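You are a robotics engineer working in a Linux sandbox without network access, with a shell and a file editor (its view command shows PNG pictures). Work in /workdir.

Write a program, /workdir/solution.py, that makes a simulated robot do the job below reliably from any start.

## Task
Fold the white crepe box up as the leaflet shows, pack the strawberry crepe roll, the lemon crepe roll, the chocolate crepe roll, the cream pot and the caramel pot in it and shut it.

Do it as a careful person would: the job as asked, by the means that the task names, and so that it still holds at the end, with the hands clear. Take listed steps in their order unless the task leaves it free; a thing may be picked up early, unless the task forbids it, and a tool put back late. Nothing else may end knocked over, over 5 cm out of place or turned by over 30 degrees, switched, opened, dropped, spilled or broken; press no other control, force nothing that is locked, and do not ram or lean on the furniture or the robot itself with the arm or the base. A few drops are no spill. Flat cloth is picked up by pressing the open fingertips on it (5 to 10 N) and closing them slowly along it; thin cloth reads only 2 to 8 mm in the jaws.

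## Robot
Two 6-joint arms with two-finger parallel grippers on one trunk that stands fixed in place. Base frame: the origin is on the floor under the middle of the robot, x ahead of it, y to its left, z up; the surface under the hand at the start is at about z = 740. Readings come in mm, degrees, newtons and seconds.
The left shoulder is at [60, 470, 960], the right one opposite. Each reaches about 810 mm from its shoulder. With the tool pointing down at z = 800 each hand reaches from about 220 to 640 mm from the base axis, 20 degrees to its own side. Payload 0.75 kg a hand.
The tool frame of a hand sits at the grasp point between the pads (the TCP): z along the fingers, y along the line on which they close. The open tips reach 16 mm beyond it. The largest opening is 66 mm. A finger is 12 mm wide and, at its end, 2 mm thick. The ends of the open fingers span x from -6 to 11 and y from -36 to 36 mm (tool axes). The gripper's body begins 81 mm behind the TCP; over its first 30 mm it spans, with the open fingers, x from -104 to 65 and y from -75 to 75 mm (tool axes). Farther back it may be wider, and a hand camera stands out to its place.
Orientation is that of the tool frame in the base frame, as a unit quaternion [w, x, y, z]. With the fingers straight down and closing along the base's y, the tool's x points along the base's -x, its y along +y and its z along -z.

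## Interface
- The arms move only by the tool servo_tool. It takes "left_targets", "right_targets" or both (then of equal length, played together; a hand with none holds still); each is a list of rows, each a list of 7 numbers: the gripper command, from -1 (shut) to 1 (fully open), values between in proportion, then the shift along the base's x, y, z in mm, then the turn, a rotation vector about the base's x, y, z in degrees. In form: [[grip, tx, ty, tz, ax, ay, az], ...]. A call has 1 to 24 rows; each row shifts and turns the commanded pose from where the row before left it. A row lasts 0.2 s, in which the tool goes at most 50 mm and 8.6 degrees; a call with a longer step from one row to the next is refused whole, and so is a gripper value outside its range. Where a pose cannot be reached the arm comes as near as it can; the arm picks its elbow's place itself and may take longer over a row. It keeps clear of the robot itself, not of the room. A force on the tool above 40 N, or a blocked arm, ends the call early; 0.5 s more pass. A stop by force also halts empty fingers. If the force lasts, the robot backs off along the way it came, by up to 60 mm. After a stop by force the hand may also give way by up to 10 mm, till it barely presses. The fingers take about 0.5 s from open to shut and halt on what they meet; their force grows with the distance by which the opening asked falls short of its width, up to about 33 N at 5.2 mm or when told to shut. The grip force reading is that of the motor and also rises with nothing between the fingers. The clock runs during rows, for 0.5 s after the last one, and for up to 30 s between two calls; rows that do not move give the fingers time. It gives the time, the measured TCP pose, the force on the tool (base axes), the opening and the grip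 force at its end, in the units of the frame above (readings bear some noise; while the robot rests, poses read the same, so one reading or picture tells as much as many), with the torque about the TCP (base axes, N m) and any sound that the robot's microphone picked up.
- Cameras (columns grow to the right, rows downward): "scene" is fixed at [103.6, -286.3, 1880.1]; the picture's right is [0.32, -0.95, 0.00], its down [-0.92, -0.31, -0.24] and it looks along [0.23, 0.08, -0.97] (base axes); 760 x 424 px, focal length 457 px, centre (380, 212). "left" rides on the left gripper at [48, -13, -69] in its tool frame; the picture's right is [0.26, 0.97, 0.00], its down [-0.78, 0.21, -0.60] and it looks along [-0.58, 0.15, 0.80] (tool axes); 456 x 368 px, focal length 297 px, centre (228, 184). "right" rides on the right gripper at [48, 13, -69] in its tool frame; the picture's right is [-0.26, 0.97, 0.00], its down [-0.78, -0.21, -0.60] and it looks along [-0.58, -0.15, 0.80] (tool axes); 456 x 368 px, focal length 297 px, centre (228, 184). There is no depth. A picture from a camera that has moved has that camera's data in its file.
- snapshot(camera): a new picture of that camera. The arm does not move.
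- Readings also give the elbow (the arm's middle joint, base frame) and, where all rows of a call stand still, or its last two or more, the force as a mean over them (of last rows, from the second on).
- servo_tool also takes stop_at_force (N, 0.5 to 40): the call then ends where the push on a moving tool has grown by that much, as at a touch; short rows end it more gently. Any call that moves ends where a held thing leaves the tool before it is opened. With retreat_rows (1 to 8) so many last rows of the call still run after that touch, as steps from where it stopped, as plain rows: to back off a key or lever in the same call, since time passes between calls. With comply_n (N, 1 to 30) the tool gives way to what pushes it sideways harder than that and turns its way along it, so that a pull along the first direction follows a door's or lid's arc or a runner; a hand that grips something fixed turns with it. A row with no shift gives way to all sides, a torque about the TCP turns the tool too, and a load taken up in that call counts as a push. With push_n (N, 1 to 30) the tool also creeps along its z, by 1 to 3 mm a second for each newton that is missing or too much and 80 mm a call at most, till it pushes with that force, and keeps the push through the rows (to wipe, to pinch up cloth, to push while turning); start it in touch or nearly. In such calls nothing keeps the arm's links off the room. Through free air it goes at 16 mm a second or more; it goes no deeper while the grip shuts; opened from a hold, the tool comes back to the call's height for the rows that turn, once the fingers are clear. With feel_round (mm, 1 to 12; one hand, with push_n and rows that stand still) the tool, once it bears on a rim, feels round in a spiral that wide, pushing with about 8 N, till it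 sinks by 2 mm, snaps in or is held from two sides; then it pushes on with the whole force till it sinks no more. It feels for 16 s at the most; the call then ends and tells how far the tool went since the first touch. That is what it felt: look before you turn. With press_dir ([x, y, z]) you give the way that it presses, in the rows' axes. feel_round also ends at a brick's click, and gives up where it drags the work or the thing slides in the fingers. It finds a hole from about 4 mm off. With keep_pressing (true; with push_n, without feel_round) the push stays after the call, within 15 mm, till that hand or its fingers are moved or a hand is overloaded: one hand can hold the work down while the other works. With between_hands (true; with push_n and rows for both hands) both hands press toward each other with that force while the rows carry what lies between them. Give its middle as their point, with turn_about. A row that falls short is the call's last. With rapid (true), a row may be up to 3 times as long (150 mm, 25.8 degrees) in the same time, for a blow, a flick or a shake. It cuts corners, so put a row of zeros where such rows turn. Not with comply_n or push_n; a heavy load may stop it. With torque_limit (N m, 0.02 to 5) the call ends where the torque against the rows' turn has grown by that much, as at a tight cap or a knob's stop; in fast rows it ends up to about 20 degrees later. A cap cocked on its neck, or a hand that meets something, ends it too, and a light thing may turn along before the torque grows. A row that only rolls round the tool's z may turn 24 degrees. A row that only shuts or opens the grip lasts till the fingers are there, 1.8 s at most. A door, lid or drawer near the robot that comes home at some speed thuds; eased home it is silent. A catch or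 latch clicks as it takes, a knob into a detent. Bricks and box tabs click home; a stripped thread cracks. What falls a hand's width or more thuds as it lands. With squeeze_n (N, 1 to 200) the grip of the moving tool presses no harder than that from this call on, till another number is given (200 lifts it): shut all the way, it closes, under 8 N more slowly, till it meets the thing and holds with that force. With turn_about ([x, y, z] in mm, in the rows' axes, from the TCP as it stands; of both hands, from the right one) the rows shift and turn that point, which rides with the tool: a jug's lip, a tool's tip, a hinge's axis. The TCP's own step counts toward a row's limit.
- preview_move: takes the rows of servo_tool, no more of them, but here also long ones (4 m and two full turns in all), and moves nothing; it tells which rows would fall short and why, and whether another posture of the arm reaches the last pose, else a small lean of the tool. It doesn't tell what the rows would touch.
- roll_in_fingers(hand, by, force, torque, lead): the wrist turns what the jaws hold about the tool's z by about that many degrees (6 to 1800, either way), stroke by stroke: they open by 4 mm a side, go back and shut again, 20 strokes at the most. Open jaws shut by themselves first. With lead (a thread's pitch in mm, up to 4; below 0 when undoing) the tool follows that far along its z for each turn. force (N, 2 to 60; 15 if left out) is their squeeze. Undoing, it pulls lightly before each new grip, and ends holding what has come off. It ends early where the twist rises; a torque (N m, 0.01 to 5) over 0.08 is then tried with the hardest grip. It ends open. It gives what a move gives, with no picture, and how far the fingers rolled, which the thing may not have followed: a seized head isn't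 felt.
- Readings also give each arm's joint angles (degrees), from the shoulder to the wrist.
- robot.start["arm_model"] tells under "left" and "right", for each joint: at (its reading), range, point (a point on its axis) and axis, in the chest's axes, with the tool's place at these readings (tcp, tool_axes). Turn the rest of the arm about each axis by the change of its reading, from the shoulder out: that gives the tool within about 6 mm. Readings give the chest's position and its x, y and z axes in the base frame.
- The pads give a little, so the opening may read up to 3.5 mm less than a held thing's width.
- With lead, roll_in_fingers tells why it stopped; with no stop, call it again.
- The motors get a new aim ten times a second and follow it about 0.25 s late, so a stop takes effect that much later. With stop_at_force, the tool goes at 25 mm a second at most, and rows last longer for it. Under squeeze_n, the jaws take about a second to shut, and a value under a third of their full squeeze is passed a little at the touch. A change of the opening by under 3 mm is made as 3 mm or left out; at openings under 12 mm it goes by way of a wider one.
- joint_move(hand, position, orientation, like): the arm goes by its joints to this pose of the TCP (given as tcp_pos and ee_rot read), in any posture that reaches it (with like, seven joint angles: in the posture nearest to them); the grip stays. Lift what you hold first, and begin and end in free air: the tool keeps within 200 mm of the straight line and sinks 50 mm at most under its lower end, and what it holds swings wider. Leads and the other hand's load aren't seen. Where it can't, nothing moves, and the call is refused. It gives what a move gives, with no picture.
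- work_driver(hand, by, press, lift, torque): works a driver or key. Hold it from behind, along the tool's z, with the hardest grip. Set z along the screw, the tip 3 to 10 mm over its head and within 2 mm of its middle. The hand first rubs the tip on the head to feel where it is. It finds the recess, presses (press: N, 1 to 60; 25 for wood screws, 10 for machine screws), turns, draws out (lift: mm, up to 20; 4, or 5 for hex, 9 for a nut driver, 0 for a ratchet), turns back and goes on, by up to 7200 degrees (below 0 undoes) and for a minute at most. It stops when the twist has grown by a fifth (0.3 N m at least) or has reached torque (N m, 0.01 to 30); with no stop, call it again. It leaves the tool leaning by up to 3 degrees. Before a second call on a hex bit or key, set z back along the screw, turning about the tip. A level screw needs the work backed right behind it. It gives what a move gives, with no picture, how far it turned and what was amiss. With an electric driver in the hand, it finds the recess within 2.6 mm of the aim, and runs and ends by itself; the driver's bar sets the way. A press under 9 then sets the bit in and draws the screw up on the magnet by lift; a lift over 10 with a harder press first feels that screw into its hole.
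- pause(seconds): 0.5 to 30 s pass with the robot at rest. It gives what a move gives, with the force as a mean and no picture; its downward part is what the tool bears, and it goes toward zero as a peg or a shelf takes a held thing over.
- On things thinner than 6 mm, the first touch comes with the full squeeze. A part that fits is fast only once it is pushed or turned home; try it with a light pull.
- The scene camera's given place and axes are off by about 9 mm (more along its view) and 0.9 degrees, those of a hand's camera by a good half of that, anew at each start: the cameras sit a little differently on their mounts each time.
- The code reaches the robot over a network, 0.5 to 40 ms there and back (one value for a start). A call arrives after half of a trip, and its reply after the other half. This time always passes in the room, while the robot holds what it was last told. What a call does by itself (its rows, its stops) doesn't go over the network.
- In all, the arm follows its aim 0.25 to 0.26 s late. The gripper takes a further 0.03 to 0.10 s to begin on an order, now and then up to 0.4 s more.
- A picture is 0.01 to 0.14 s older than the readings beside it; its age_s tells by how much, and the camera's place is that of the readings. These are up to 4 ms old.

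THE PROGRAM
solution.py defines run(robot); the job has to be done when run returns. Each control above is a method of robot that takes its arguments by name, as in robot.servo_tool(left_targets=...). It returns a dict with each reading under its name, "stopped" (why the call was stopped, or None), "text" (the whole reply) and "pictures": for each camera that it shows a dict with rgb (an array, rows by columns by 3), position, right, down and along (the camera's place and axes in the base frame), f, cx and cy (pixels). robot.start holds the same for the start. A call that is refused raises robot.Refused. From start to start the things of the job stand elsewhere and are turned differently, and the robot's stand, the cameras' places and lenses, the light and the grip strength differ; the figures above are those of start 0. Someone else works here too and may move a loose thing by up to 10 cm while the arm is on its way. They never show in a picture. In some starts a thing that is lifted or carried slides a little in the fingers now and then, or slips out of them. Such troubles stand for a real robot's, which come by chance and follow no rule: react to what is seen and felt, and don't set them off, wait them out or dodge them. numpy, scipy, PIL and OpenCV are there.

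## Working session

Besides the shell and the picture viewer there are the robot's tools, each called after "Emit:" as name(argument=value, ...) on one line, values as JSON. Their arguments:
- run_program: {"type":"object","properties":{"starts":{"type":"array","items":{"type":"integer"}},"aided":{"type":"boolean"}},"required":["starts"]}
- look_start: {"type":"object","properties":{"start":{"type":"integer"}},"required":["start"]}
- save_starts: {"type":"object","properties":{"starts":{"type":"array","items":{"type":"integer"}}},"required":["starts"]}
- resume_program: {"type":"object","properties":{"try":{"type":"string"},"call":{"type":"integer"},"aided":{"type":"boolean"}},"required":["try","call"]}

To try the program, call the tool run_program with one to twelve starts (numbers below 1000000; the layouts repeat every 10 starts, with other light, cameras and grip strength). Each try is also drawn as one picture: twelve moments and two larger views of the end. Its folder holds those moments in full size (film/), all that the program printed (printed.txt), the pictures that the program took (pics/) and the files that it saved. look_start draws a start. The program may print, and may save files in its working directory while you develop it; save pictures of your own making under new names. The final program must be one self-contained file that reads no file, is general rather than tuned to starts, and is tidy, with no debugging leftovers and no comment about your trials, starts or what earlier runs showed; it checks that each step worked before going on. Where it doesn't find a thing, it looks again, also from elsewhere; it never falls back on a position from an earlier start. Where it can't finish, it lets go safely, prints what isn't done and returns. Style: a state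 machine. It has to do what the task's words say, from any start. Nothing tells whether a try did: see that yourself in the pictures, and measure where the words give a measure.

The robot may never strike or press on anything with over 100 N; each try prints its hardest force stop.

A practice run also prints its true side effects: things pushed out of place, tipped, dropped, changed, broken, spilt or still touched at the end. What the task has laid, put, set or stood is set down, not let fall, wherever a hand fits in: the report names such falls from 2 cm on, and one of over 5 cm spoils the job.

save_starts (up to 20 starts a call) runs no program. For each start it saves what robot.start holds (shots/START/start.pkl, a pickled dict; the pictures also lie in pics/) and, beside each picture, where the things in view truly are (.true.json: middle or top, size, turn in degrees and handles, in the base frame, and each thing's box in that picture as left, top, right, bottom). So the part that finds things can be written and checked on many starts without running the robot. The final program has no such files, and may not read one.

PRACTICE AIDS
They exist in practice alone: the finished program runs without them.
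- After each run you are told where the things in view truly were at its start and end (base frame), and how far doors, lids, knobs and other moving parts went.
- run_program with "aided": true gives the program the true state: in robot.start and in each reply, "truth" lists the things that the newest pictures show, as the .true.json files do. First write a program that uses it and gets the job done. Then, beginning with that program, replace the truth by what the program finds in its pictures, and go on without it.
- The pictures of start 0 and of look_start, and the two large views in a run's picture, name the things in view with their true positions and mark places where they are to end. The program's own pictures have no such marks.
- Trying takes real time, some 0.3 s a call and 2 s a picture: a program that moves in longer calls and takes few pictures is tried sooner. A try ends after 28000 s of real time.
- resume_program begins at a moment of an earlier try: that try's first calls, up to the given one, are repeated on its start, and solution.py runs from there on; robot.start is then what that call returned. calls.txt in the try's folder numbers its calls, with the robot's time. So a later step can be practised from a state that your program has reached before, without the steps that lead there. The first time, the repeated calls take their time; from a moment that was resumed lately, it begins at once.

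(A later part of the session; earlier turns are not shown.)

```bash
cd /workdir && cat src/g_fold.py && cat src/h_lid.py
```

```text
# ----------------------------------------------------------------------------------- folding

def lasting(bend):
    """The fold that a fresh crease keeps after it has been bent this far."""
    return max(0.0, .58 * (bend - 15.5))


def spring(bend, kept=0.0):
    """The moment, in N mm, with which a wall's crease resists at this bend."""
    return 6 * max(0.0, bend - max(kept, lasting(bend)))


LANE = 45.0         # how far beyond the box's middle the front wall is worked on
FRONT = ['front', 'rim', 'inner']  # dev
LATCHED = {'front': 90, 'rim': 86, 'inner': 93}
HOOKED = {'front': 90, 'rim': 72, 'inner': 107}
FRONT_STATES = [HOOKED] + [{'front': front, 'rim': rim, 'inner': inner} for front in range(30, 67, 3)
                            for rim, inner in ((0, 65), (0, 75), (25, 76), (42, 73))]


class Folder(Packer):
    """The ways of folding one crease."""

    def flip_for(self, arm, ways):
        """Which finger (+1 or -1) to use so that the arm reaches ways(finger) with the least wrist roll."""
        rolls = {}
        for flip in (1, -1):
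            joints = [arm.reach(target) for target in ways(flip)]
            if all(q is not None for q in joints):
                rolls[flip] = max(abs(q[5]) for q in joints)
        if not rolls:
            raise Trouble('the box is out of reach')
        return min(rolls, key=rolls.get)

    def bear_down(self, arm, target, most=32):
        """Land on a Way and press on it as hard as the force limit allows.  Gives its height error."""
        self.robot.move({arm: target._replace(push=-13 * EZ)}, speed=2.5)
        more = np.sqrt(max(0, most ** 2 - norm(arm.force[:2]) ** 2)) - arm.force[2]
        self.robot.move({arm: [target._replace(push=-np.clip(13 + share * more, 13, 30) * EZ) for share in (.5, 1)]})
        return arm.pose().p[2] - target.p[2]

    def press_harder(self, arm, most=36):
        """Add to a downward push till the force reading is this high."""
        for _ in range(3):
            more = np.sqrt(max(0, most ** 2 - norm(arm.force[:2]) ** 2)) - arm.force[2]
            if more > 1.5:
                change = arm.lag(arm.aim, -.7 * min(more, 12) * EZ) - arm.lag(arm.aim, ZERO)
                self.robot.play({arm: [(arm.aim + change * share, arm.grip, arm.push) for share in (.5, 1, 1)]})

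    def pinch(self, arm, name, along):
        """Raise a low panel: one fingertip holds its crease down, the other takes its edge round."""
        robot, low, roll = self.robot, self.box[name] < 13, 50
        start = self.box[name] if self.box[name] > 6 else 0
        flat = self.box.hinge(name, 0)
        span, rise = np.array([flat.out, flat.up]) @ (self.box.lip(name, start) - flat.origin)
        foot, top = -min(5 if name == 'inner' else 10, OPEN - 5 - span), CARD / 2 - 1
        wide, hover, push = min(OPEN, span - foot + 7), 1.1 if low else 6, -21 * EZ - 2 * flat.out
        tilt = atan2(CARD - hover, wide)

        def at(flip, lean, opening=wide, height=0.0, grip=None, push=None):
            flat = self.box.hinge(name, 0)
            place = flat.origin + flat.axis * along + flat.out * foot + flat.up * (top + height)
            axes = turn(flat.axis * (lean - tilt)) @ tool_axes(-flat.up, flat.out * flip)
            return way(place, axes, finger_tip(-flip, opening), opening if grip is None else grip, push)

        def close(lean, opening):
            """Shut the fingers on the edge.  Gives their opening and where the inner one has come to stand."""
            robot.move({arm: at(flip, lean, opening, grip=span - 5, push=push)}, speed=1.3, hold=4, squeeze_n=11)
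            self.note(arm, name, 'squeezed %.1f %.1f' % (arm.place(finger_tip(-flip, arm.opening))[2], arm.place(finger_tip(flip, arm.opening))[2]))
            if arm.opening < span - 3.5:
                raise Slipped('the fingers have missed the edge')
            return arm.opening, (arm.place(finger_tip(-flip, arm.opening)) - self.box.hinge(name, 0).origin) @ flat.out

        def rolled(lean, share=1.0):
            inset = max(0, held + 1 - span)
            opening = held - inset * (1 - cos(lean)) - inset * sin(lean) * (rise + inset * sin(lean) / 2) / span
            return at(flip, lean, opening, grip=min(span, opening) - 5, push=push * share)

        flip = self.flip_for(arm, lambda flip: [at(flip, 0), at(flip, roll), at(flip, 0, height=90)])
        above = lambda: at(flip, 0, height=70 + rise / 2)
        if norm(arm.aimed().p - above().p) > 30:
            robot.swing({arm: above()})
            self.look(arm)
        robot.move({arm: at(flip, 0, height=9)}, speed=15)
        robot.settle(arm)
        self.unsure = [between(name, max(0, start - 6), .6 * start + 50)]
        lean = 0
        with suppress(Trouble):
            if low:
                # Rock the hand from one fingertip to the other, to feel the tilt at which both are down.
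                robot.move({arm: at(flip, 2.5, push=-18 * EZ)}, speed=2.5)
                inner = arm.place(finger_tip(-flip, wide))[2]
                robot.move({arm: at(flip, -2.5, height=2, push=-18 * EZ)}, spin=2)
                tilt = min(4.5, atan2(inner - arm.place(finger_tip(flip, wide))[2] - hover, wide))
                robot.move({arm: at(flip, 0, height=3)})
            top += self.bear_down(arm, at(flip, 0), 29)
            self.note(arm, name, 'landed %.1f %.1f' % (arm.place(finger_tip(-flip, wide))[2], arm.place(finger_tip(flip, wide))[2]))
            held, foot = close(0, span - foot)
            if low:
                # Let the outer fingertip down onto the table beside the edge, to grip as far down as can be.
                robot.move({arm: at(flip, -2, held, .8, held + 3.5, -20 * EZ)}, hold=2)
                held, foot = close(-1, held)
            lean = 20
            robot.move({arm: [rolled(step) for step in np.r_[np.arange(2.5, roll, 5), roll]]}, spin=8.3, holding=True)
            self.note(arm, name, 'rolled')
            lean = max(0, lasting(start + roll) - start)
            robot.move({arm: [rolled(step, .5) for step in np.linspace(roll, lean, 8)[1:]]}, holding=True)
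        robot.move({arm: at(flip, lean, arm.opening, 3, arm.grip)})
        robot.move({arm: at(flip, lean, arm.opening, 6, wide)}, hold=1, squeeze_n=200)
        robot.move({arm: [at(flip, lean / 2, height=14), above()]}, speed=18)
        self.look(arm)

    def crease(self, arm, name, along, bend, seconds):
        """Take a raised panel by its faces, bend it well over and hold it there."""
        robot, start = self.robot, self.box[name]
        press = -EZ * (.6 if name == 'inner' else 1)
        depth = min(self.box.lip(name, start)[2] - TABLE - 2, self.box.lip(name, 90)[2] - TABLE - 22)

        def at(flip, angle, height=0.0, wide=0.0, grip=None, push=None):
            flat = self.box.hinge(name, 0)
            axes = turn(flat.axis * max(0, angle - 90)) @ tool_axes(-flat.up, flat.out * flip)
            edge = self.box.lip(name, angle) + flat.axis * along + flat.up * height
            slant = min(angle, 90)
            opening = (depth * cos(slant) + CARD) / sin(slant)
            return way(edge, axes, finger_tip(flip, opening) - EZ * depth, opening + wide if grip is None else grip, push)

        flip = self.flip_for(arm, lambda flip: [at(flip, start), at(flip, bend), at(flip, start, 90)])
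        robot.swing({arm: at(flip, start, 85, 16)})
        self.look(arm)
        robot.move({arm: at(flip, start, 25, 16)}, speed=15)
        robot.settle(arm)
        robot.move({arm: at(flip, start, 1, 16)}, speed=6)
        half, self.unsure = max(start, 45), [between(name, start - 8, 105)]
        upright = lambda *angles: [at(flip, angle, 0, -7, push=8 * press) for angle in np.linspace(*angles)]
        over = np.linspace(90, bend, 13)
        with suppress(Trouble):
            robot.move({arm: upright(start, half, 5)}, squeeze_n=18)
            robot.move({arm: upright(half, 90, 9)}, hold=1, squeeze_n=200)
            self.note(arm, name, 'closed')
            robot.move({arm: [at(flip, angle, grip=0, push=np.interp(angle, (90, bend), (8, 15)) * press) for angle in over[1:]]})
            self.note(arm, name, 'bent')
            robot.wait(seconds)
            self.note(arm, name, 'held')
            if arm.opening > .8:
                self.unsure = [between(name, 58 if name == 'inner' else 74, 92)]
            robot.move({arm: [at(flip, angle, grip=0, push=5 * press) for angle in over[-2::-1]]})
        robot.move({arm: at(flip, 90, grip=36)}, hold=2, squeeze_n=200)
        robot.move({arm: at(flip, 90, 80, grip=36)})
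        self.look(arm)

    def hem(self, arm, name, along, bend):
        """Fold a raised panel nearly flat: one fingertip holds the card inside it, the other finger closes over it."""
        robot, start = self.robot, self.box[name]
        flat = self.box.hinge(name, 0)
        plane = np.array([flat.out, flat.up])
        lip = lambda angle: plane @ (self.box.lip(name, angle) - flat.origin)
        inset = min(OPEN - 5 - lip(start)[0], max(18, (4 - lip(bend) @ vec(cos(50), sin(50))) / cos(50)))
        foot = vec(-inset, CARD / 2 - 1)
        bend = next(angle for angle in np.arange(bend, 90, -1) if (lip(angle) - foot) @ vec(cos(50), sin(50)) > 3)

        def at(flip, angle, height=0.0, wide=0.0, push=None):
            flat = self.box.hinge(name, 0)
            lean = np.interp(angle, (max(start, 60), 140), (0, 50))
            closing, rising = vec(cos(lean), sin(lean)), vec(-sin(lean), cos(lean))
            face = lip(angle) - np.linspace(0, 40, 41)[:, None] * vec(cos(angle), sin(angle)) - foot
            opening = max(face[face @ rising >= 0] @ closing)
            axes = turn(flat.axis * lean) @ tool_axes(-flat.up, flat.out * flip)
            place = flat.origin + flat.axis * along + flat.out * foot[0] + flat.up * (foot[1] + height)
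            opening = min(OPEN, opening + wide)
            return way(place, axes, finger_tip(-flip, opening), opening, push)

        flip = self.flip_for(arm, lambda flip: [at(flip, start), at(flip, bend), at(flip, start, 90)])
        robot.swing({arm: at(flip, start, 100, 12)})
        self.look(arm)
        robot.move({arm: at(flip, start, 9, 12)}, speed=15)
        robot.settle(arm)
        self.unsure = [between(name, start - 8, 115)]
        with suppress(Trouble):
            robot.move({arm: at(flip, start, 0, 12, -13 * EZ)}, speed=2.5)
            self.note(arm, name, 'landed inset %d bend %d' % (inset, bend))
            robot.move({arm: [at(flip, angle, 0, -2.5, -16 * EZ) for angle in np.arange(start, bend, 4)]}, squeeze_n=20)
            robot.move({arm: at(flip, bend, 0, -3, -16 * EZ)}, hold=3)
            self.note(arm, name, 'flat')
            robot.move({arm: [at(flip, angle, 0, 2, -8 * EZ) for angle in np.linspace(bend, 75, 12)]}, squeeze_n=200)
        robot.move({arm: at(flip, min(start, 75), 4, 12)}, hold=1, squeeze_n=200)
        robot.move({arm: at(flip, min(start, 75), 100, 12)}, speed=18)
        self.look(arm)

    def fold_ears(self, side, bend=160):
        """Take both ears of a side wall by their faces and bend each well in, while the other holds the box."""
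        robot, ears = self.robot, {self.left: ('front ear', side), self.right: ('back ear', side)}
        starts, tilt = {arm: self.box[name] for arm, name in ears.items()}, 15 if side == NEAR else 2

        def at(arm, angle, height=0.0, grip=None):
            box = self.box.folded({('side', side): 90})
            hinge = box.hinge(ears[arm], angle)
            axes = tool_axes(hinge.out * sin(tilt) - EZ * cos(tilt), side * np.cross(hinge.out, EZ))
            return way(hinge.origin + hinge.out * 45 + EZ * (8 + height), axes, grip=grip)

        robot.swing({arm: at(arm, starts[arm], 60, 50) for arm in ears})
        self.look(*ears)
        robot.move({arm: at(arm, starts[arm]) for arm in ears}, speed=15)
        robot.settle(*ears)
        self.unsure = [between(name, 0, 104) for name in ears.values()]
        robot.move({arm: at(arm, starts[arm], grip=0) for arm in ears}, hold=3, squeeze_n=200)
        for arm, name in ears.items():
            robot.move({arm: [at(arm, angle) for angle in np.linspace(starts[arm], bend, 21)[1:]]}, spin=8, hold=4)
            self.note(arm, name, 'bent')
            robot.move({arm: [at(arm, angle) for angle in np.linspace(bend, 86, 11)[1:]]}, spin=8)
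        robot.move({arm: at(arm, 86, grip=30) for arm in ears}, hold=2)
        robot.move({arm: at(arm, 86, 65) for arm in ears}, speed=18)
        self.look(*ears)

    def hold_base(self):
        """Pin the base down with the right hand's fingertips.  Gives the Way that keeps it so."""
        arm, up = self.right, self.box.axes
        axes = up @ leaning(arm, 0, 33, EY)
        at = lambda height: way(self.box.at(LANE, -20, CARD + height), axes, grip=0)
        self.robot.swing({arm: at(90)})
        self.robot.move({arm: at(9)}, speed=15)
        self.robot.settle(arm)
        self.bear_down(arm, at(-1))
        arm.aim, arm.sense = arm.read + arm.offset, np.zeros(6)
        return arm.aimed()

    def with_brace(self, pin, force, path, **options):
        """Move the left hand, while the right one keeps the box from sliding with it."""
        outward = self.box.axes[:, 1]
        braces = [pin._replace(push=-force * EZ - .7 * outward * (step.push @ outward)) for step in path]
        self.robot.move({self.left: path, self.right: braces}, **options)

    def roll_front(self, pin):
        """Get a left fingertip under the front wall and stand the wall up against the ears."""
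        robot, box, arm = self.robot, self.box, self.left
        outward = box.axes[:, 1]

        def along(angle):
            return outward * cos(angle) + EZ * sin(angle)

        def lower_tip(place, lean, opening=OPEN, grip=OPEN, push=ZERO):
            return way(place, tool_axes(-along(90 - lean), outward), finger_tip(1, opening), grip, push)

        def on_wall(angle, radius, proud):
            return box.at(LANE, 106.5, CARD / 2) + along(angle) * radius + along(angle - 90) * proud

        play = partial(self.with_brace, pin, 27)
        robot.swing({arm: lower_tip(on_wall(box['front'], 72, 6) + along(45) * 85, 45)})
        self.look(arm)
        if box['front'] < 22:
            start, self.unsure = box['front'], [between('front', 0, 50)]
            robot.move({arm: lower_tip(on_wall(start, 70, -7), 45)}, speed=15)
            robot.settle(arm)
            play([lower_tip(on_wall(start, radius, 1), 45, push=-3 * EZ) for radius in (66, 57)], speed=3)
            self.note(arm, FRONT, 'under')
            lift = lambda angle, kept: lower_tip(on_wall(angle, 55.5, .3), 45, push=along(angle + 115) * spring(angle, kept) / 50)
            play([lift(angle, 0) for angle in np.arange(start + 5, 76, 5)])
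            self.note(arm, FRONT, 'lifted')
            play([lift(angle, 34) for angle in np.arange(69, 38, -6)] + [lower_tip(on_wall(30, 72, 6), 50)], speed=8)
            self.look(arm)
            if box['front'] < 22:
                raise Trouble('the front wall has not come up')
        kept, self.unsure = box['front'], [FRONT_STATES]
        play([lower_tip(on_wall(kept, radius, 7), 52) for radius in (68, 43)], speed=8)
        robot.settle(arm)
        self.note(arm, FRONT, 'in')
        press = lambda angle: along(angle + 95) * spring(angle, kept) / 44
        play([lower_tip(on_wall(angle, 43, 1.6), np.interp(angle, (50, 90), (52, 42)), push=press(angle))
              for angle in np.linspace(kept, 90, 16)[1:]])
        self.note(arm, FRONT, 'up')

    def fork(self, pin):
        """Straddle the front wall and draw the inner wall down over the ears, where it hooks."""
        robot, box, arm = self.robot, self.box, self.left
        outward = box.axes[:, 1]
        start = min(box['rim'] + box['inner'], 116)

        def at(total, slack=0.0, down=7.0):
            rim = np.interp(total, (start, 135, 180), (min(box['rim'], 42), 10, 58))
            inner = box.folded({'front': 90, 'rim': rim, 'inner': total - rim}).point('inner', LANE, 166.3 + 40, -CARD / 2)
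            outer = box.at(LANE, 106.5 + CARD / 2, min(45, inner[2] - TABLE))
            opening, closing = min(OPEN, norm(outer - inner) + slack), unit(outer - inner)
            push = -outward * np.interp(total, (70, 100, 120), (4, 1.5, 0)) - EZ * np.interp(total, (start, start + 35), (1, down))
            along = box.axes @ turn(EY * np.interp(total, (125, 175), (0, 21))) @ -EZ
            return way(outer, tool_axes(along - closing * (closing @ along), closing), finger_tip(1, opening), opening, push)

        play, self.unsure = partial(self.with_brace, pin, 22), [FRONT_STATES]
        if box['front'] > 80:
            over = at(180, 28, 0)
            robot.swing({arm: shifted(over, 80 * EZ)})
            play([over], speed=10)
        else:
            play([at(start, 14)], speed=4)
            for a, b in ((start, 120), (120, 150), (150, 175)):
                play([at(total) for total in np.linspace(a, b, 9)], speed=4, spin=3)
                self.note(arm, FRONT, 'fork %d' % b)
        play([at(180, down=2)._replace(grip=0)], hold=6, squeeze_n=12)
        self.note(arm, FRONT, 'shut')

    def over_rim(self, arm, along, back, height):
        """The Way that lays the side of a shut finger across the top of the front wall."""
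        place = self.box.at(along, 101 + back * arm.side, 60 + height)
        return way(place, self.box.axes @ leaning(arm, 0, 62, EY), TIP + vec(0, 8.5 * arm.side, -20), grip=0)

    def seat_tabs(self, clicks):
        """Press on the rim, while the left fingers stroke the inner wall down, till both tabs click into their slots."""
        robot, arm, left = self.robot, self.right, self.left
        at, fork = partial(self.over_rim, arm, -62), left.aimed()
        self.rise(arm, by=50)
        robot.move({arm: [at(60, 30), at(0, 12)]}, speed=20)
        robot.settle(arm)
        self.note(arm, FRONT, 'above %.1f' % left.opening)
        for opening in (0, 0, 0, 14):
            with suppress(Overloaded):
                if not arm.push.any():
                    self.bear_down(arm, at(0, -2), most=33)
                self.press_harder(arm, 35)
                stroke = fork.p * vec(1, 1, 0) + EZ * max(left.pose().p[2] - 7, TABLE + 26)
                robot.move({left: Way(stroke, fork.R, opening, -16 * EZ * (opening == 0))}, speed=1.5, hold=8)
            self.note(arm, FRONT, 'pressed %.1f %s %.1f' % (left.opening, left.force, left.place()[2]))
            if robot.clicks > clicks + 1:
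                break
        robot.set_grip(left, 40, 4, squeeze_n=200)
        robot.move({arm: [at(0, 10), at(30, 40), at(130, 70)], left: [Way(fork.p + EZ * up, fork.R) for up in (20, 50, 80)]})
# --------------------------------------------------------------------------------------- lid

LID_HINGE, LID_LENGTH = -159.8, 202.8
SHUT = {'back': 88, 'lid': 93, 'flap': 86}
LID_STATES = [{'back': back, 'lid': lid} for back in (*range(4, 85, 5), 88) for lid in range(2, 96, 7) if abs(back - lid) < 40]


def share(total, lever):
    """How the back wall's and the lid's creases share a bend, under a push this far up the lid."""
    lids = np.linspace(0, 90, 181)
    backs = np.minimum(90, (1 + 53.3 * cos(lids) / lever) * (lids + 21.4) - 21.4)
    backs = np.minimum(backs, 2.5 * lids)
    lid = np.interp(total, backs + lids, lids)
    return {'back': total - lid, 'lid': lid}


class Closer(Folder):
    """Raising and shutting the lid."""

    def lid_bend(self):
        """How far the lid has come round from lying flat; 180 is shut."""
        return self.box['back'] + self.box['lid']

    def hold_rim(self):
        """Pin the box down by the top of its front wall, with the left hand out of the lid's way."""
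        arm, at = self.left, partial(self.over_rim, self.left, 0)
        self.robot.swing({arm: at(50, 60)})
        self.look(arm)
        self.robot.move({arm: [at(0, 25), at(0, 12)]}, speed=15)
        self.robot.settle(arm)
        miss = self.bear_down(arm, at(0, -2), most=26)
        self.note(arm, [], 'rim')
        if abs(miss) > 10:
            raise Trouble('the finger has missed the front wall')

    def lift_lid(self, total=74):
        """Take the lid up by a wing, so that it stays clear of the table."""
        robot, arm, wing = self.robot, self.right, ('wing', NEAR)

        def at(angle, back=0.0, grip=None):
            box = self.box.folded(share(angle, 135))
            hinge, ahead = box.hinge(wing), box.hinge('lid').out
            axes = tool_axes(-hinge.out * cos(35) - ahead * sin(35), -hinge.up)
            return way(hinge.origin + ahead * 35 + hinge.out * 24 - axes[:, 2] * back, axes, grip=grip)

        start = self.lid_bend()
        robot.swing({arm: at(start, 80, 40)})
        self.look(arm)
        robot.move({arm: at(start, 0, 40)}, speed=15)
        robot.settle(arm)
        robot.move({arm: at(start, grip=0)}, hold=5, squeeze_n=8)
        self.note(arm, LID, 'gripped')
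        self.unsure = [[{'back': back, 'lid': lid} for back in range(0, 25, 3) for lid in range(0, 19, 3)]]
        for a, b in ((start, 30), (30, 55), (55, total)):
            robot.move({arm: [at(angle) for angle in np.linspace(a, b, 7)[1:]]}, holding=True)
            self.note(arm, LID, 'lifted %d' % b)
        kept = {name: lasting(bend) for name, bend in share(total, 135).items()}
        rest = sum(kept.values())
        robot.move({arm: [at(angle) for angle in np.linspace(total, rest, 12)[1:]]}, holding=True)
        robot.move({arm: at(rest, grip=40)}, hold=1, squeeze_n=200)
        robot.move({arm: at(rest, 80)})
        self.box = self.box.folded(kept)
        self.note(arm, LID, 'let go')

    def push_lid(self, total=150):
        """Push the lid over from behind, low down so that the back wall leads and the wings go in."""
        robot, arm = self.robot, self.right
        start = self.lid_bend()

        def at(angle, off=0.0):
            lever = np.interp(angle, (50, 65, 80, 95), (188, 135, 90, 60))
            box = self.box.folded(share(angle, lever) if angle > start else {})
            axes = box.axes @ leaning(arm, 0, np.interp(angle, (90, 150), (55, 40)), EY)
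            return way(box.point('lid', -20, LID_HINGE - lever, -CARD / 2 - 1 - off), axes, grip=0)

        under = at(start, 18)
        outside = shifted(under, 20 * EZ - 70 * self.box.axes[:, 1])
        robot.swing({arm: shifted(outside, 110 * EZ)})
        robot.move({arm: [outside, under]}, speed=18)
        robot.settle(arm)
        self.note(arm, LID, 'under')
        self.unsure = [LID_STATES]
        for a, b in ((start + 5, max(start + 10, 95)), (max(start + 10, 95), 135), (135, total)):
            robot.move({arm: [at(angle) for angle in np.linspace(a, b, 9)]}, speed=12)
            self.note(arm, LID, 'pushed %d' % b)
        self.box['back'], self.box['lid'] = 90, total - 90

    def brace_back(self):
        """Stand one right fingertip on the table, with the other behind the top of the back wall."""
        robot, arm, box = self.robot, self.right, self.box
        axes = box.axes @ leaning(arm, 0, 45, EY)
        at = lambda off, height: way(box.at(-20, -113.5 - off, 45 + height), axes, finger_tip(1, 62), 62)
        if self.at_rest(arm):
            robot.swing({arm: at(60, 110)})
        now = arm.aimed()
        robot.move({arm: [shifted(now, -45 * now.R[:, 2]), at(30, 60), at(16, 9)]}, speed=18)
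        robot.settle(arm)
        robot.move({arm: [at(15, 3), at(1, 2)]}, speed=3)
        self.note(arm, LID, 'behind')
        self.bear_down(arm, at(0, 0), most=24)
        self.note(arm, LID, 'braced')

    def tuck_flap(self):
        """With one left finger on the lid and one on its flap, steer the flap in behind the front wall."""
        robot, arm = self.robot, self.left
        ahead = self.box.axes[:, 1]

        def at(total, flap, radius, height=0.0, push=ZERO):
            box = self.box.folded({'back': 87, 'lid': total - 87, 'flap': flap})
            top = box.point('lid', 0, LID_HINGE - 175, -CARD / 2)
            face = box.point('flap', 0, LID_HINGE - LID_LENGTH - radius, -CARD / 2)
            closing, opening = unit(face - top), norm(face - top)
            return way(top + EZ * height, tool_axes(-EZ + closing * closing[2], closing), finger_tip(-1, opening), opening, push)

        start = np.clip(self.box['flap'], 42, 60) - 12
        self.unsure = [LID_STATES, between('flap', 10, 88)]
        over, now = shifted(at(163, start, 34, 110), 40 * ahead), arm.aimed()
        if self.at_rest(arm):
            robot.swing({arm: over})
        else:
            robot.move({arm: [shifted(now, 10 * EZ), shifted(now, 70 * ahead + 40 * EZ), over]})
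        robot.move({arm: at(163, start, 34, 75)})
        robot.settle(arm)
        self.note(arm, LID, 'over')
        robot.move({arm: at(163, start, 34)}, speed=10)
        self.note(arm, LID, 'on')
        self.brace_back()
        for a, b in ((start, 80), (80, 116)):
            robot.move({arm: [at(163, flap, np.interp(flap, (start, 116), (34, 28)), push=-ahead * max(0, flap - 60) / 14)
                              for flap in np.linspace(a, b, 7)[1:]]}, speed=4, spin=3)
            self.note(arm, LID, 'flap %d' % b)
        robot.move({arm: [at(total, 114, 28, push=-3.5 * ahead) for total in np.linspace(163, 171.5, 5)[1:]]}, speed=5)
        self.note(arm, LID, 'down')
        robot.move({arm: [at(171.5, flap, 28) for flap in np.linspace(114, 45, 8)[1:]]}, speed=5)
        self.note(arm, LID, 'released')
        robot.move({arm: [at(total, 25, 30, push=-4 * EZ) for total in (173, 176, 178)]}, speed=5)
        self.note(arm, LID, 'pressed')
        robot.move({arm: at(180, 25, 30, push=-8 * EZ)}, speed=2.5, hold=2)
        self.note(arm, LID, 'home')
        self.rise(arm, self.right, by=50)
        self.note(arm, LID, 'off')


LID = ['back', 'lid', 'flap', ('wing', NEAR), ('wing', FAR)]  # dev
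```

```bash
cd /workdir && ls -d runs/* 2>/dev/null | tail -3; ls | head -50; cat tmp/lg.py; cat tmp/sum.sh
```

```text
runs/119_start47
runs/119_start48
runs/119_start49
dev
old
pics
runs
shots
solution.py
src
start0
tmp
import sys,re
# lg.py run from to [regex]
run,a,b=sys.argv[1],int(sys.argv[2]),int(sys.argv[3]); pat=sys.argv[4] if len(sys.argv)>4 else '.'; keep=sys.argv[5].split(',') if len(sys.argv)>5 else None
n=0
for l in open(f'/workdir/runs/{run}/log.txt'):
    m=re.match(r'\[(\d+)|== \w+ call (\d+)',l)
    if m: n=int(m[1] or m[2])
    if a<=n<=b and re.search(pat,l):
        l=re.sub(r'ex \[[^]]*\]','',l.rstrip()); l=re.sub(r', 74\d\.0\]',']',l); l=re.sub(r'\.0\b','',l)
        if keep is not None: l=re.sub(r' (\w+)=\S+',lambda m:m[0] if m[1] in keep else '',l)
        l=re.sub(r'(?<=\d\d)\.\d?(?=[ \]])','',l)
        print(re.sub(r'\[ ','[',re.sub(r' +',' ',l))[:200])
#!/bin/bash
# summary of the newest run (or run $1)
N=${1:-$(ls -d /workdir/runs/* | xargs -n1 basename | cut -d_ -f1 | sort -n | tail -1)}
for R in /workdir/runs/${N}_*; do echo "## $(basename $R)"; python3 - $R <<'P'
import sys,re,itertools
L=open(sys.argv[1]+'/log.txt').read().split('\n')
st=[l.split() for l in L if l.startswith('== ')]
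print(' '.join(f'{k}x{len(g)}@{g[0][3]}' for k,g in ((k,list(g)) for k,g in itertools.groupby(st,key=lambda s:s[1]))))
for i,l in enumerate(L):
    if l.startswith('TROUBLE'): print('  ',l[8:70],'|',L[i+2][:110])
    if l.startswith(('Not done','Traceback')) or 'Error' in l: print('  ',l[:150])
    if '] END' in l: print('  ',l[:260])
A=[l[7:] for l in L if l.startswith('ASSIST')]
if A: print('   assist',len(A),'; '.join(A)[:200])
P
done
```

```bash
cd /workdir && cat src/d_sight.py && cat src/e_goods.py
```

```text
# ------------------------------------------------------------------------------------- sight

def sample(image, places):
    """The image's values at an array of (column, row) places."""
    if not places.size:
        return np.zeros(places.shape[:-1] + image.shape[2:])
    flat = places.reshape(-1, places.shape[-2], 2).astype(np.float32)
    values = cv2.remap(image, flat[..., 0], flat[..., 1], cv2.INTER_LINEAR, borderMode=cv2.BORDER_REPLICATE)
    return values.reshape(places.shape[:-1] + image.shape[2:])


def hidden(solids, eye, points, margin=0.0):
    """Which points the solids hide from the eye."""
    covered = np.zeros(len(points), bool)
    for solid, origin, axes in solids:
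        covered |= solid.hides((eye - origin) @ axes, (points - origin) @ axes, margin)
    return covered


def tint_image(rgb):
    """A picture's lightness and warmth."""
    rgb = rgb.astype(np.float32) + 25
    return np.dstack([np.log(rgb.mean(2)), 3 * cv2.GaussianBlur(np.log(rgb[..., 0] / rgb[..., 2]), (0, 0), .7)])


Outline = namedtuple('Outline', 'which points pixels across contrast')
Outline.__doc__ = """Edge points in a view: indices, places, pixels, normals and the change of tint across each."""


class View:
    """One picture, with what is known of its camera's pose."""

    def __init__(self, robot, camera, scene_error):
        self.rgb, self.focal, self.centre, place, axes = robot.picture(camera)
        self.tints = tint_image(self.rgb)
        self.size = vec(*self.rgb.shape[1::-1])
        self.arm = next((arm for arm in robot.arms if arm.name == camera), None)
        self.slack = np.zeros(6)        # what is left of the camera's error in this picture alone
        self.given, self.error = (place, axes), scene_error
        self.width = 1.0                # how far, in pixels, an edge's two sides lie from it
        if self.arm:
            self.read = self.arm.read.copy()
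            p, R = self.arm.chain(self.read)[:2]
            self.given, self.error, self.width = (R.T @ (place - p), R.T @ axes), self.arm.mount, 1.7
        self.others = sum((arm.solids() for arm in robot.arms if arm is not self.arm), STAND)
        self.update()
        self.mask()

    def mask(self):
        """Work out which parts of the picture the robot itself covers."""
        cells = np.dstack(np.meshgrid(*(np.arange(3, size + 3, 6) for size in self.size)))
        ends = self.eye + 4000 * self.rays(cells.reshape(-1, 2))
        covered = hidden(self.others, self.eye, ends, 9)
        if self.arm:
            covered |= hidden(self.arm.solids()[len(BODY):-2], self.eye, ends, 3.5)
        self.clear = ~covered.reshape(cells.shape[:2])

    def update(self):
        """Work out the camera's pose, and how each unknown moves it: as (values, points, axes, slides)."""
        place, axes = self.given[0] + self.error[:3], turn(self.error[3:]) @ self.given[1]
        self.motions, R = [], np.eye(3)
        slides = np.arange(6) < 3
        if self.arm:
            p, R, points, directions = self.arm.chain(self.read + self.arm.offset)
            place, axes = p + R @ place, R @ axes
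            self.motions.append((self.arm.offset, points, directions, np.zeros(6, bool)))
        self.eye, self.axes = place + self.slack[:3], turn(self.slack[3:]) @ axes
        self.motions += [(values, np.tile(self.eye, (6, 1)), np.vstack([frame.T, frame.T]), slides)
                         for values, frame in ((self.error, R), (self.slack, np.eye(3)))]

    def project(self, points):
        local = (points - self.eye) @ self.axes
        return local[..., :2] / np.maximum(local[..., 2:], 5) * self.focal + self.centre

    def rays(self, pixels):
        return np.concatenate([(pixels - self.centre) / self.focal, np.ones_like(pixels[..., :1])], -1) @ self.axes.T

    def ground(self, pixels, height):
        """The points at a height that these pixels show."""
        rays = self.rays(pixels)
        return self.eye + rays * (height - self.eye[2]) / rays[..., 2:]

    def shows(self, pixels):
        """Which of these pixels lie in the picture and not on the robot."""
        cells = (pixels.clip(0, self.size - 1) / 6).astype(int)
        return np.all((pixels > 2) & (pixels < self.size - 3), -1) & self.clear[cells[..., 1], cells[..., 0]]

    def sees(self, points):
        return self.shows(self.project(points)) & ((points - self.eye) @ self.axes[:, 2] > 25)

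    def colours(self, points):
        """The colours of those of these points that are in view."""
        columns, rows = self.project(points[self.sees(points)]).round().astype(int).T
        return self.rgb[rows, columns]

    def outline(self, box, panels=None, beyond=0):
        """The edges of the box that this view should show, and those so many pixels beyond its border."""
        which = np.arange(len(EDGE_PANEL)) if panels is None else np.nonzero(panels[EDGE_PANEL])[0]
        points, tangents = box.edges(which)
        pixels = self.project(points)
        keep = self.shows(pixels) | np.all(np.abs(pixels - self.size / 2) < self.size / 2 + beyond, 1) & (beyond > 0)
        keep &= (points - self.eye) @ self.axes[:, 2] > 25
        which, points, pixels = which[keep], points[keep], pixels[keep]
        along = self.project(points + tangents[keep]) - pixels
        across = along[:, ::-1] * vec(1, -1) / (np.linalg.norm(along, axis=1, keepdims=True) + 1e-9)
        sides = box.tints(self.eye, self.rays(np.vstack([pixels - across * self.width / 2, pixels + across * self.width / 2])))
        contrast = sides[:len(which)] - sides[len(which):]
        keep = np.linalg.norm(contrast, axis=1) > (.1 if self.arm else .15)
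        return Outline(*(column[keep] for column in (which, points, pixels, across, contrast)))

    def steps(self, outline, pixels):
        """How much the tint changes, in the way that it should, if the edges lie at these pixels."""
        side = outline.across * self.width
        change = sample(self.tints, pixels - side) - sample(self.tints, pixels + side)
        return np.sum(change * outline.contrast, -1) / np.linalg.norm(outline.contrast, axis=1)

    def match(self, box, span, panels=None):
        """Look for the box's edges within span pixels: indices, found pixels, normals and weights."""
        outline = self.outline(box, panels)
        offsets = np.linspace(-span, span, 25)
        steps = self.steps(outline, outline.pixels + outline.across * offsets[:, None, None])
        best = (np.minimum(steps, .25 + .2 * steps) * (1 - .4 * (offsets[:, None] / span) ** 2)).argmax(0)
        weights = np.clip(steps.max(0) / .25, 0, 1) ** 2 * (best > 0) * (best < len(offsets) - 1)
        return outline.which, outline.pixels + outline.across * offsets[best, None], outline.across, weights

    def support(self, box, panels=None, span=1.0):
        """For each edge point in view, how far the picture bears it out (0 to 1), and how much that counts."""
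        outline = self.outline(box, panels)
        expected = np.minimum(np.linalg.norm(outline.contrast, axis=1), .45)
        offsets = np.linspace(-span, span, 5)[:, None, None] * self.width
        steps = self.steps(outline, outline.pixels + outline.across * offsets).max(0)
        return np.clip(2 * steps / expected, 0, 1), expected / .45

    def agreement(self, box, panels=None):
        """How well the picture bears the box out, from 0 to 1."""
        support, weights = self.support(box, panels)
        return support @ weights / (weights.sum() + 2)


def merit(views, box, panels=None, span=1.0):
    """By how much the edges that the views bear out outnumber those that they don't."""
    supports = [(view.support(box, panels, span), 3 if view.arm else 1) for view in views]
    return sum((support - .5) @ weights * worth for (support, weights), worth in supports)


def box_motions(box):
    """How the box's pose and its creases move its points, as in View.motions."""
    frames = box.frames()
    hinges = [(shift + R @ PANELS[name].hinge, R @ np.cross(PANELS[name].outward, EZ))
              for name, (shift, R) in ((name, frames[name]) for name in NAMES)]
    return [(box.pose, np.tile(box.pose[:3], (6, 1)), np.vstack([np.eye(3)] * 2), np.arange(6) < 3),
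            (box.angles, *map(np.array, zip(*hinges)), np.zeros(len(NAMES), bool))]


def fit(views, box, unknowns, spans=(8, 5, 3, 2.5), panels=None):
    """Adjust the unknowns, each (array, expected values, spreads), till the box's edges fit the views."""
    ends = np.cumsum([len(values) for values, _, _ in unknowns])
    columns = {id(values): slice(end - len(values), end) for (values, _, _), end in zip(unknowns, ends)}
    expected = np.concatenate([np.broadcast_to(mean, len(values)) for values, mean, _ in unknowns])
    firmness = np.concatenate([np.broadcast_to(spread, len(values)) for values, _, spread in unknowns]) ** -2.0
    for span in spans:
        matches = [view.match(box, span if view.arm else max(2, span / 2), panels) for view in views]
        for _ in range(2):
            normal = np.diag(firmness)
            slope = firmness * (np.concatenate([values for values, _, _ in unknowns]) - expected)
            own_motions = box_motions(box)
            for view, (which, found, across, trust) in zip(views, matches):
                points = box.edges(which)[0]
                local = (points - view.eye) @ view.axes
                misses = np.sum((view.project(points) - found) * across, 1)
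                pull = np.column_stack([across, -np.sum(across * local[:, :2], 1) / local[:, 2]])
                pull = pull * view.focal / local[:, 2:] @ view.axes.T
                rates = np.zeros((len(which), ends[-1]))
                for sign, motions in ((-1, view.motions), (1, own_motions)):
                    for values, origins, axes, slides in motions:
                        if id(values) in columns:
                            spin = np.cross(points, pull) @ axes.T - pull @ np.cross(axes, origins).T
                            rate = np.where(slides, pull @ axes.T, np.radians(spin))
                            if values is box.angles:
                                rate *= CARRIES[:, EDGE_PANEL[which]].T
                            rates[:, columns[id(values)]] = sign * rate
                weights = .5 * trust / view.width ** 2 / (1 + (misses / max(.7, span / 4)) ** 2)
                normal += rates.T @ (rates * weights[:, None])
                slope += rates.T @ (misses * weights)
            step = np.linalg.solve(normal, slope)
            for values, _, _ in unknowns:
                values -= step[columns[id(values)]]
            for view in views:
                view.update()


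def blurred(view, blur):
    """The same view, made to show its edges from farther off."""
    soft = copy(view)
    soft.tints = cv2.GaussianBlur(view.tints, (0, 0), blur)
    return soft


def thinned(outline, most=130):
    return Outline(*(column[np.linspace(0, len(column) - 1, min(most, len(column))).astype(int)] for column in outline))


def grid(reach, step):
    """Level shifts up to this reach, row by row."""
    ticks = np.arange(-(reach // step), reach // step + 1) * step
    return np.array([(x, y, 0) for x in ticks for y in ticks])


def rate_places(soft, box, yaw, shifts, panels=None):
    """How well the box, at this yaw, fits a blurred view at each shift."""
    trial = box.folded({})
    trial.pose[5] = yaw
    outline = thinned(soft.outline(trial, panels, 200 if shifts.max() > 50 else 0))
    pixels = soft.project(outline.points + shifts[:, None])
    return np.sum(np.clip(soft.steps(outline, pixels) / .13, -.3, 1) * soft.shows(pixels), 1) / (len(outline.which) + 5)


def search(views, box, yaws, reach, step, panels=None):
    """The poses within reach at which the box, as it is folded, fits the views better than near by.  The best is first."""
    shifts, total = grid(reach, step), 0
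    for view in views:
        soft = blurred(view, step / (1.6 if view.arm else 6))
        total += np.array([rate_places(soft, box, yaw, shifts, panels) for yaw in yaws])
    cube = total.reshape(len(yaws), 2 * (reach // step) + 1, -1)
    rows, columns = np.nonzero((cube == ndimage.maximum_filter(cube, 3)).reshape(total.shape))
    order = np.argsort(-total[rows, columns])[:4]
    return [np.r_[box.pose[:3] + shifts[column], 0, 0, yaws[row]] for row, column in zip(rows[order], columns[order])]


def common_place(views, box, reach=120, step=4):
    """The shift of the box on which these views, each some 15 mm and 3 degrees off, agree best."""
    shifts, yaws, total = grid(reach, step), box.pose[5] + np.arange(-9, 10, 3), 0
    for view in views:
        soft = blurred(view, 3)
        scores = np.array([rate_places(soft, box, yaw, shifts) for yaw in yaws]).clip(0)
        total += ndimage.maximum_filter(scores.reshape(len(yaws), 2 * (reach // step) + 1, -1) ** 2, (3, 9, 9))
    total = ndimage.gaussian_filter(total, (.7, 2, 2)).reshape(len(yaws), -1)
    return shifts[total.max(0).argmax()]


def align(view, box, reach):
    """Turn a hand's view, by its slack and within reach pixels, till the box's edges roughly fit."""
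    soft = blurred(view, 2)
    shifts = np.array(list(product(range(-reach, reach + 1, 3), repeat=2)), float)
    start, best = view.axes.copy(), (-np.inf, view.slack[3:].copy())
    for roll in np.arange(-6, 6.1, 1.5):
        view.slack[3:] = start[:, 2] * roll
        view.update()
        outline = thinned(view.outline(box, beyond=reach))
        pixels = outline.pixels + shifts[:, None]
        scores = np.sum(np.clip(soft.steps(outline, pixels), -.06, .2) * view.shows(pixels), 1)
        scores *= 1 - .1 * np.sum(shifts ** 2, 1) / reach ** 2
        if scores.max() > best[0]:
            du, dv = np.degrees(shifts[scores.argmax()] / view.focal) * .85
            best = (scores.max(), start @ vec(dv, -du, roll))
    view.slack[3:] = best[1]
    view.update()
# ------------------------------------------------------------------------------------- goods

TALL = 21.0         # the height of rolls and pots


class Item:
    """A roll or a pot: its size, its colour (ranges of hue, saturation and value) and where it lies."""

    def __init__(self, name, length, width, hues, saturations, values=(.25, 9)):
        self.name, self.length, self.width = name, length, width
        self.colour = (hues, saturations, values)
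        self.round = length == width
        self.squeeze = 3.5 if self.round else 2.0       # the rolls dent easily
        self.place, self.yaw = None, 0.0
        self.seen = None        # its place and yaw as a hand's camera last showed them
        self.berth = None       # its x, y and yaw in the box's axes, once it is packed
        self.absent = []        # places where a hand's camera has shown that it is not

    def glaring(self):
        """The same item as it looks where it mirrors the light."""
        (low, high), (least, most), values = self.colour
        return Item(self.name, self.length, self.width, (low - 5, high), (min(least, .33), most), values)

    def spine(self, place, yaw):
        """Points along its middle; it reaches half its width from them."""
        reach = (self.length - self.width) / 2
        return place + np.linspace(-reach, reach, 5)[:, None] * vec(cos(yaw), sin(yaw), 0)

    def template(self, yaw, step, smear):
        """Weights that answer, on a chart, to its body, to the ring round it and to its ends."""
        ticks = np.arange(-(count := int((self.length / 2 + 16 + norm(smear)) / step)), count + 1) * step
        points = np.dstack(np.meshgrid(ticks, ticks, indexing='ij'))
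        along, across = (np.array([(points + smear * t) @ axis for t in np.linspace(-1, 1, 5)])
                         for axis in (vec(cos(yaw), sin(yaw)), vec(-sin(yaw), cos(yaw))))
        beyond = np.maximum(np.abs(along) - (self.length - self.width) / 2, 0)
        outside = np.hypot(beyond, across).min(0) - self.width / 2 - 2
        body = np.clip(-outside / 8, 0, 1)
        ring = np.clip(1 - np.abs(outside - 7) / 7, 0, 1)
        ends = body * (np.abs(along[2]) > self.length / 2 - 22)
        return [(weights / weights.sum()).astype(np.float32) for weights in (body, ring, ends)]


def make_items():
    return [Item('strawberry crepe roll', 120, 32, (-15, 14), (.25, 1)),
            Item('lemon crepe roll', 120, 32, (41, 60), (.4, 1)),
            Item('chocolate crepe roll', 120, 32, (12, 29), (.12, .95), (.12, 1.7)),
            Item('cream pot', 43, 43, (205, 245), (.14, 1)),
            Item('caramel pot', 43, 43, (23, 35), (.64, 1), (.55, 9))]


PASTRY = ((27, 42), (.28, .74), (.45, 9))       # the colour of a roll's bare ends


class Chart:
    """A picture redrawn as a map of a level plane, its colours taken relative to the table's grey."""

    def __init__(self, view, grey, middle, half, step):
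        self.step = step
        x, y = np.meshgrid(*(np.arange(-size, size + 1, step) for size in half), indexing='ij')
        self.points = middle + np.dstack([x, y, np.zeros_like(x)])
        self.seen = view.sees(self.points)
        self.smear = (middle - view.eye)[:2] / (view.eye - middle)[2] * TALL * .3      # seen aslant, a thing covers more ground
        rgb = cv2.GaussianBlur((view.rgb / grey).astype(np.float32), (0, 0), 1.5 if view.arm else .5)
        self.hsv = cv2.cvtColor(sample(rgb, view.project(self.points)), cv2.COLOR_RGB2HSV)
        self.hsv[..., 0] = (self.hsv[..., 0] + 60) % 360 - 60

    def coloured(self, colour):
        low, high = np.transpose(colour)
        return np.all((self.hsv >= low) & (self.hsv <= high), -1) & self.seen

    def at(self, image, points):
        """The values, at these points, of an image that is laid out like the chart."""
        return sample(image.astype(np.float32), ((points - self.points[0, 0]) / self.step)[None, :, 1::-1])[0]

    def find(self, item, least, absent=(), within=np.inf):
        """Where the item lies, as (place, yaw), or None if it isn't within that distance of the chart's middle."""
        own = self.coloured(item.colour)
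        near = np.linalg.norm(self.points - self.points.mean((0, 1)), axis=2) < within
        for place in absent:
            own &= np.linalg.norm(self.points - place, axis=2) > 45
        bare = own if item.round else self.coloured(PASTRY)
        whole = cv2.morphologyEx((own | bare).astype(np.float32), cv2.MORPH_CLOSE, np.ones((int(12 / self.step) | 1,) * 2))
        whole += .3 * ~self.seen

        def best(yaw):
            body, ring, ends = item.template(yaw, self.step, self.smear)
            scores = cv2.filter2D(whole, -1, body - ring) * near
            for image, weights in ((own, body), (bare, ends)):
                scores *= np.minimum(cv2.filter2D(image.astype(np.float32), -1, weights, borderType=cv2.BORDER_CONSTANT) / .3, 1)
            return scores.max(), yaw, np.unravel_index(scores.argmax(), scores.shape)

        score, yaw, cell = max(map(best, [0] if item.round else range(0, 180, 12)))
        if not item.round:
            score, yaw, cell = max(map(best, range(yaw - 8, yaw + 9, 2)))
        self.score = score  # dev
        return (self.points[cell].copy(), float(yaw)) if score > least else None

    def bare(self, seeds):
        """Where bare table is: the smooth grey stretches that these points lie on."""
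        smooth = cv2.GaussianBlur(np.log(self.hsv[..., 2] + .15), (0, 0), 1.2)
        rough = np.hypot(cv2.Sobel(smooth, cv2.CV_32F, 1, 0), cv2.Sobel(smooth, cv2.CV_32F, 0, 1)) / 8 / self.step
        plain = (rough < .0065) & (self.hsv[..., 1] < .14) & (self.hsv[..., 2] > .42) & (self.hsv[..., 2] < 1.7) & self.seen
        plain = cv2.morphologyEx(plain.astype(np.uint8), cv2.MORPH_OPEN, np.ones((7, 7)))
        labels = cv2.connectedComponents(plain)[1]
        cells = np.round((seeds - self.points[0, 0])[:, :2] / self.step).astype(int).clip(0, np.array(plain.shape) - 1)
        return np.isin(labels, labels[tuple(cells.T)]) & (labels > 0)
```

```bash
cd /workdir && python3 tmp/lg.py 119_start46 425 452 . | cut -c1-260; grep -n "" runs/119_start46/calls.txt | sed -n 432,450p | cut -c1-250; ls runs/119_start46 | head -20; ls runs/119_start46/pics | tail -30
```

```text
[431 t650] look s0.91 l0.91 box [364 8.4 0.3] [363, 6] -179 front=91/90 rim=86/85 inner=93/94 sN=87/89 feN=89/90 beN=85/83 sF=89/89 feF=89/90 beF=84/83
== lid_edges call 431 t 650 cpu 41
[432 t650] look s0.91 box [364 8.2 0.4] [363, 6] -179 front=91/90 rim=86/85 inner=93/94 sN=87/89 feN=89/90 beN=85/83 sF=89/89 feF=89/90 beF=84/83
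[435 t655] look s0.87 l0.93 box [364 7.7 0.3] [363, 6] -179 front=92/90 rim=86/85 inner=93/94 sN=87/89 feN=89/90 beN=84/83 sF=89/89 feF=89/90 beF=84/83
[439] drag [-1. -6. 7. -2.] r at [393 -266 743] err [-6.9 2.3 1.3] F [-14 -3.2 21] op 0
[440] drag [-2. -4. 1. -1.] r at [398 -268 743] err [-6.5 2.6 1.3] F [-14 -3.3 20] op 0
[441] drag [-3. -4. 1. -1.] r at [399 -268 743] err [-7. 3.1 1.3] F [-13 -2.9 18] op 0
[447 t666] look s0.69 l0.06 r0.13 box [411 -27 -9.9] [391, -24, 819] 174 16 front=91/90 rim=86/84 inner=93/96 back=0/4 lid=0/4 sN=85/89 feN=89/90 beN=84/83 sF=87/89 feF=89/90 beF=83/83
!! 448 ['heard: thud']
[449 t671] look s0.11 box [411 -27 -9.9] [231, -26, 109] -12 137 front=91/90 rim=86/84 inner=93/96 back=0/4 lid=0/4 sN=85/89 feN=89/90 beN=84/83 sF=87/89 feF=89/90 beF=83/83
TROUBLE 449 update < update < update < look < take_stock < clear_way < shift_box < lid_edges
[449 t671] box [411 -27 -9.9] [231, -26, 109] -12 137 front=91/90 rim=86/84 inner=93/96 back=0/4 lid=0/4 sN=85/89 feN=89/90 beN=84/83 sF=87/89 feF=89/90 beF=83/83
Setback in lid_edges: the box is not to be seen
== recover call 449 t 671 cpu 45
432:432 649.6 s snapshot
433:433 654.6 s servo_tool
434:434 654.6 s snapshot
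435:435 654.6 s snapshot
436:436 655.9 s servo_tool
437:437 656.6 s servo_tool
438:438 658.0 s servo_tool
439:439 659.8 s servo_tool
440:440 660.7 s servo_tool
441:441 661.6 s servo_tool
442:442 662.5 s servo_tool
443:443 664.3 s servo_tool
444:444 665.6 s servo_tool
445:445 665.6 s snapshot
446:446 665.6 s snapshot
447:447 665.6 s snapshot
448:448 671.1 s servo_tool
449:449 671.1 s snapshot
450:450 673.8 s servo_tool
calls.txt
film
film.png
find_0037.pkl
find_0041.pkl
find_0052.pkl
find_0058.pkl
find_0062.pkl
find_0079.pkl
find_0083.pkl
find_0095.pkl
find_0101.pkl
find_0104.pkl
find_0115.pkl
log.txt
look_0034.jpg
look_0034.pkl
look_0055.jpg
look_0055.pkl
look_0075.jpg
482_scene.json
482_scene.png
484_left.json
484_left.png
488_scene.json
488_scene.png
490_left.json
490_left.png
494_scene.json
494_scene.png
496_left.json
496_left.png
501_scene.json
501_scene.png
503_left.json
503_left.png
507_scene.json
507_scene.png
509_left.json
509_left.png
513_scene.json
513_scene.png
515_left.json
515_left.png
519_scene.json
519_scene.png
521_left.json
521_left.png
525_scene.json
525_scene.png
```

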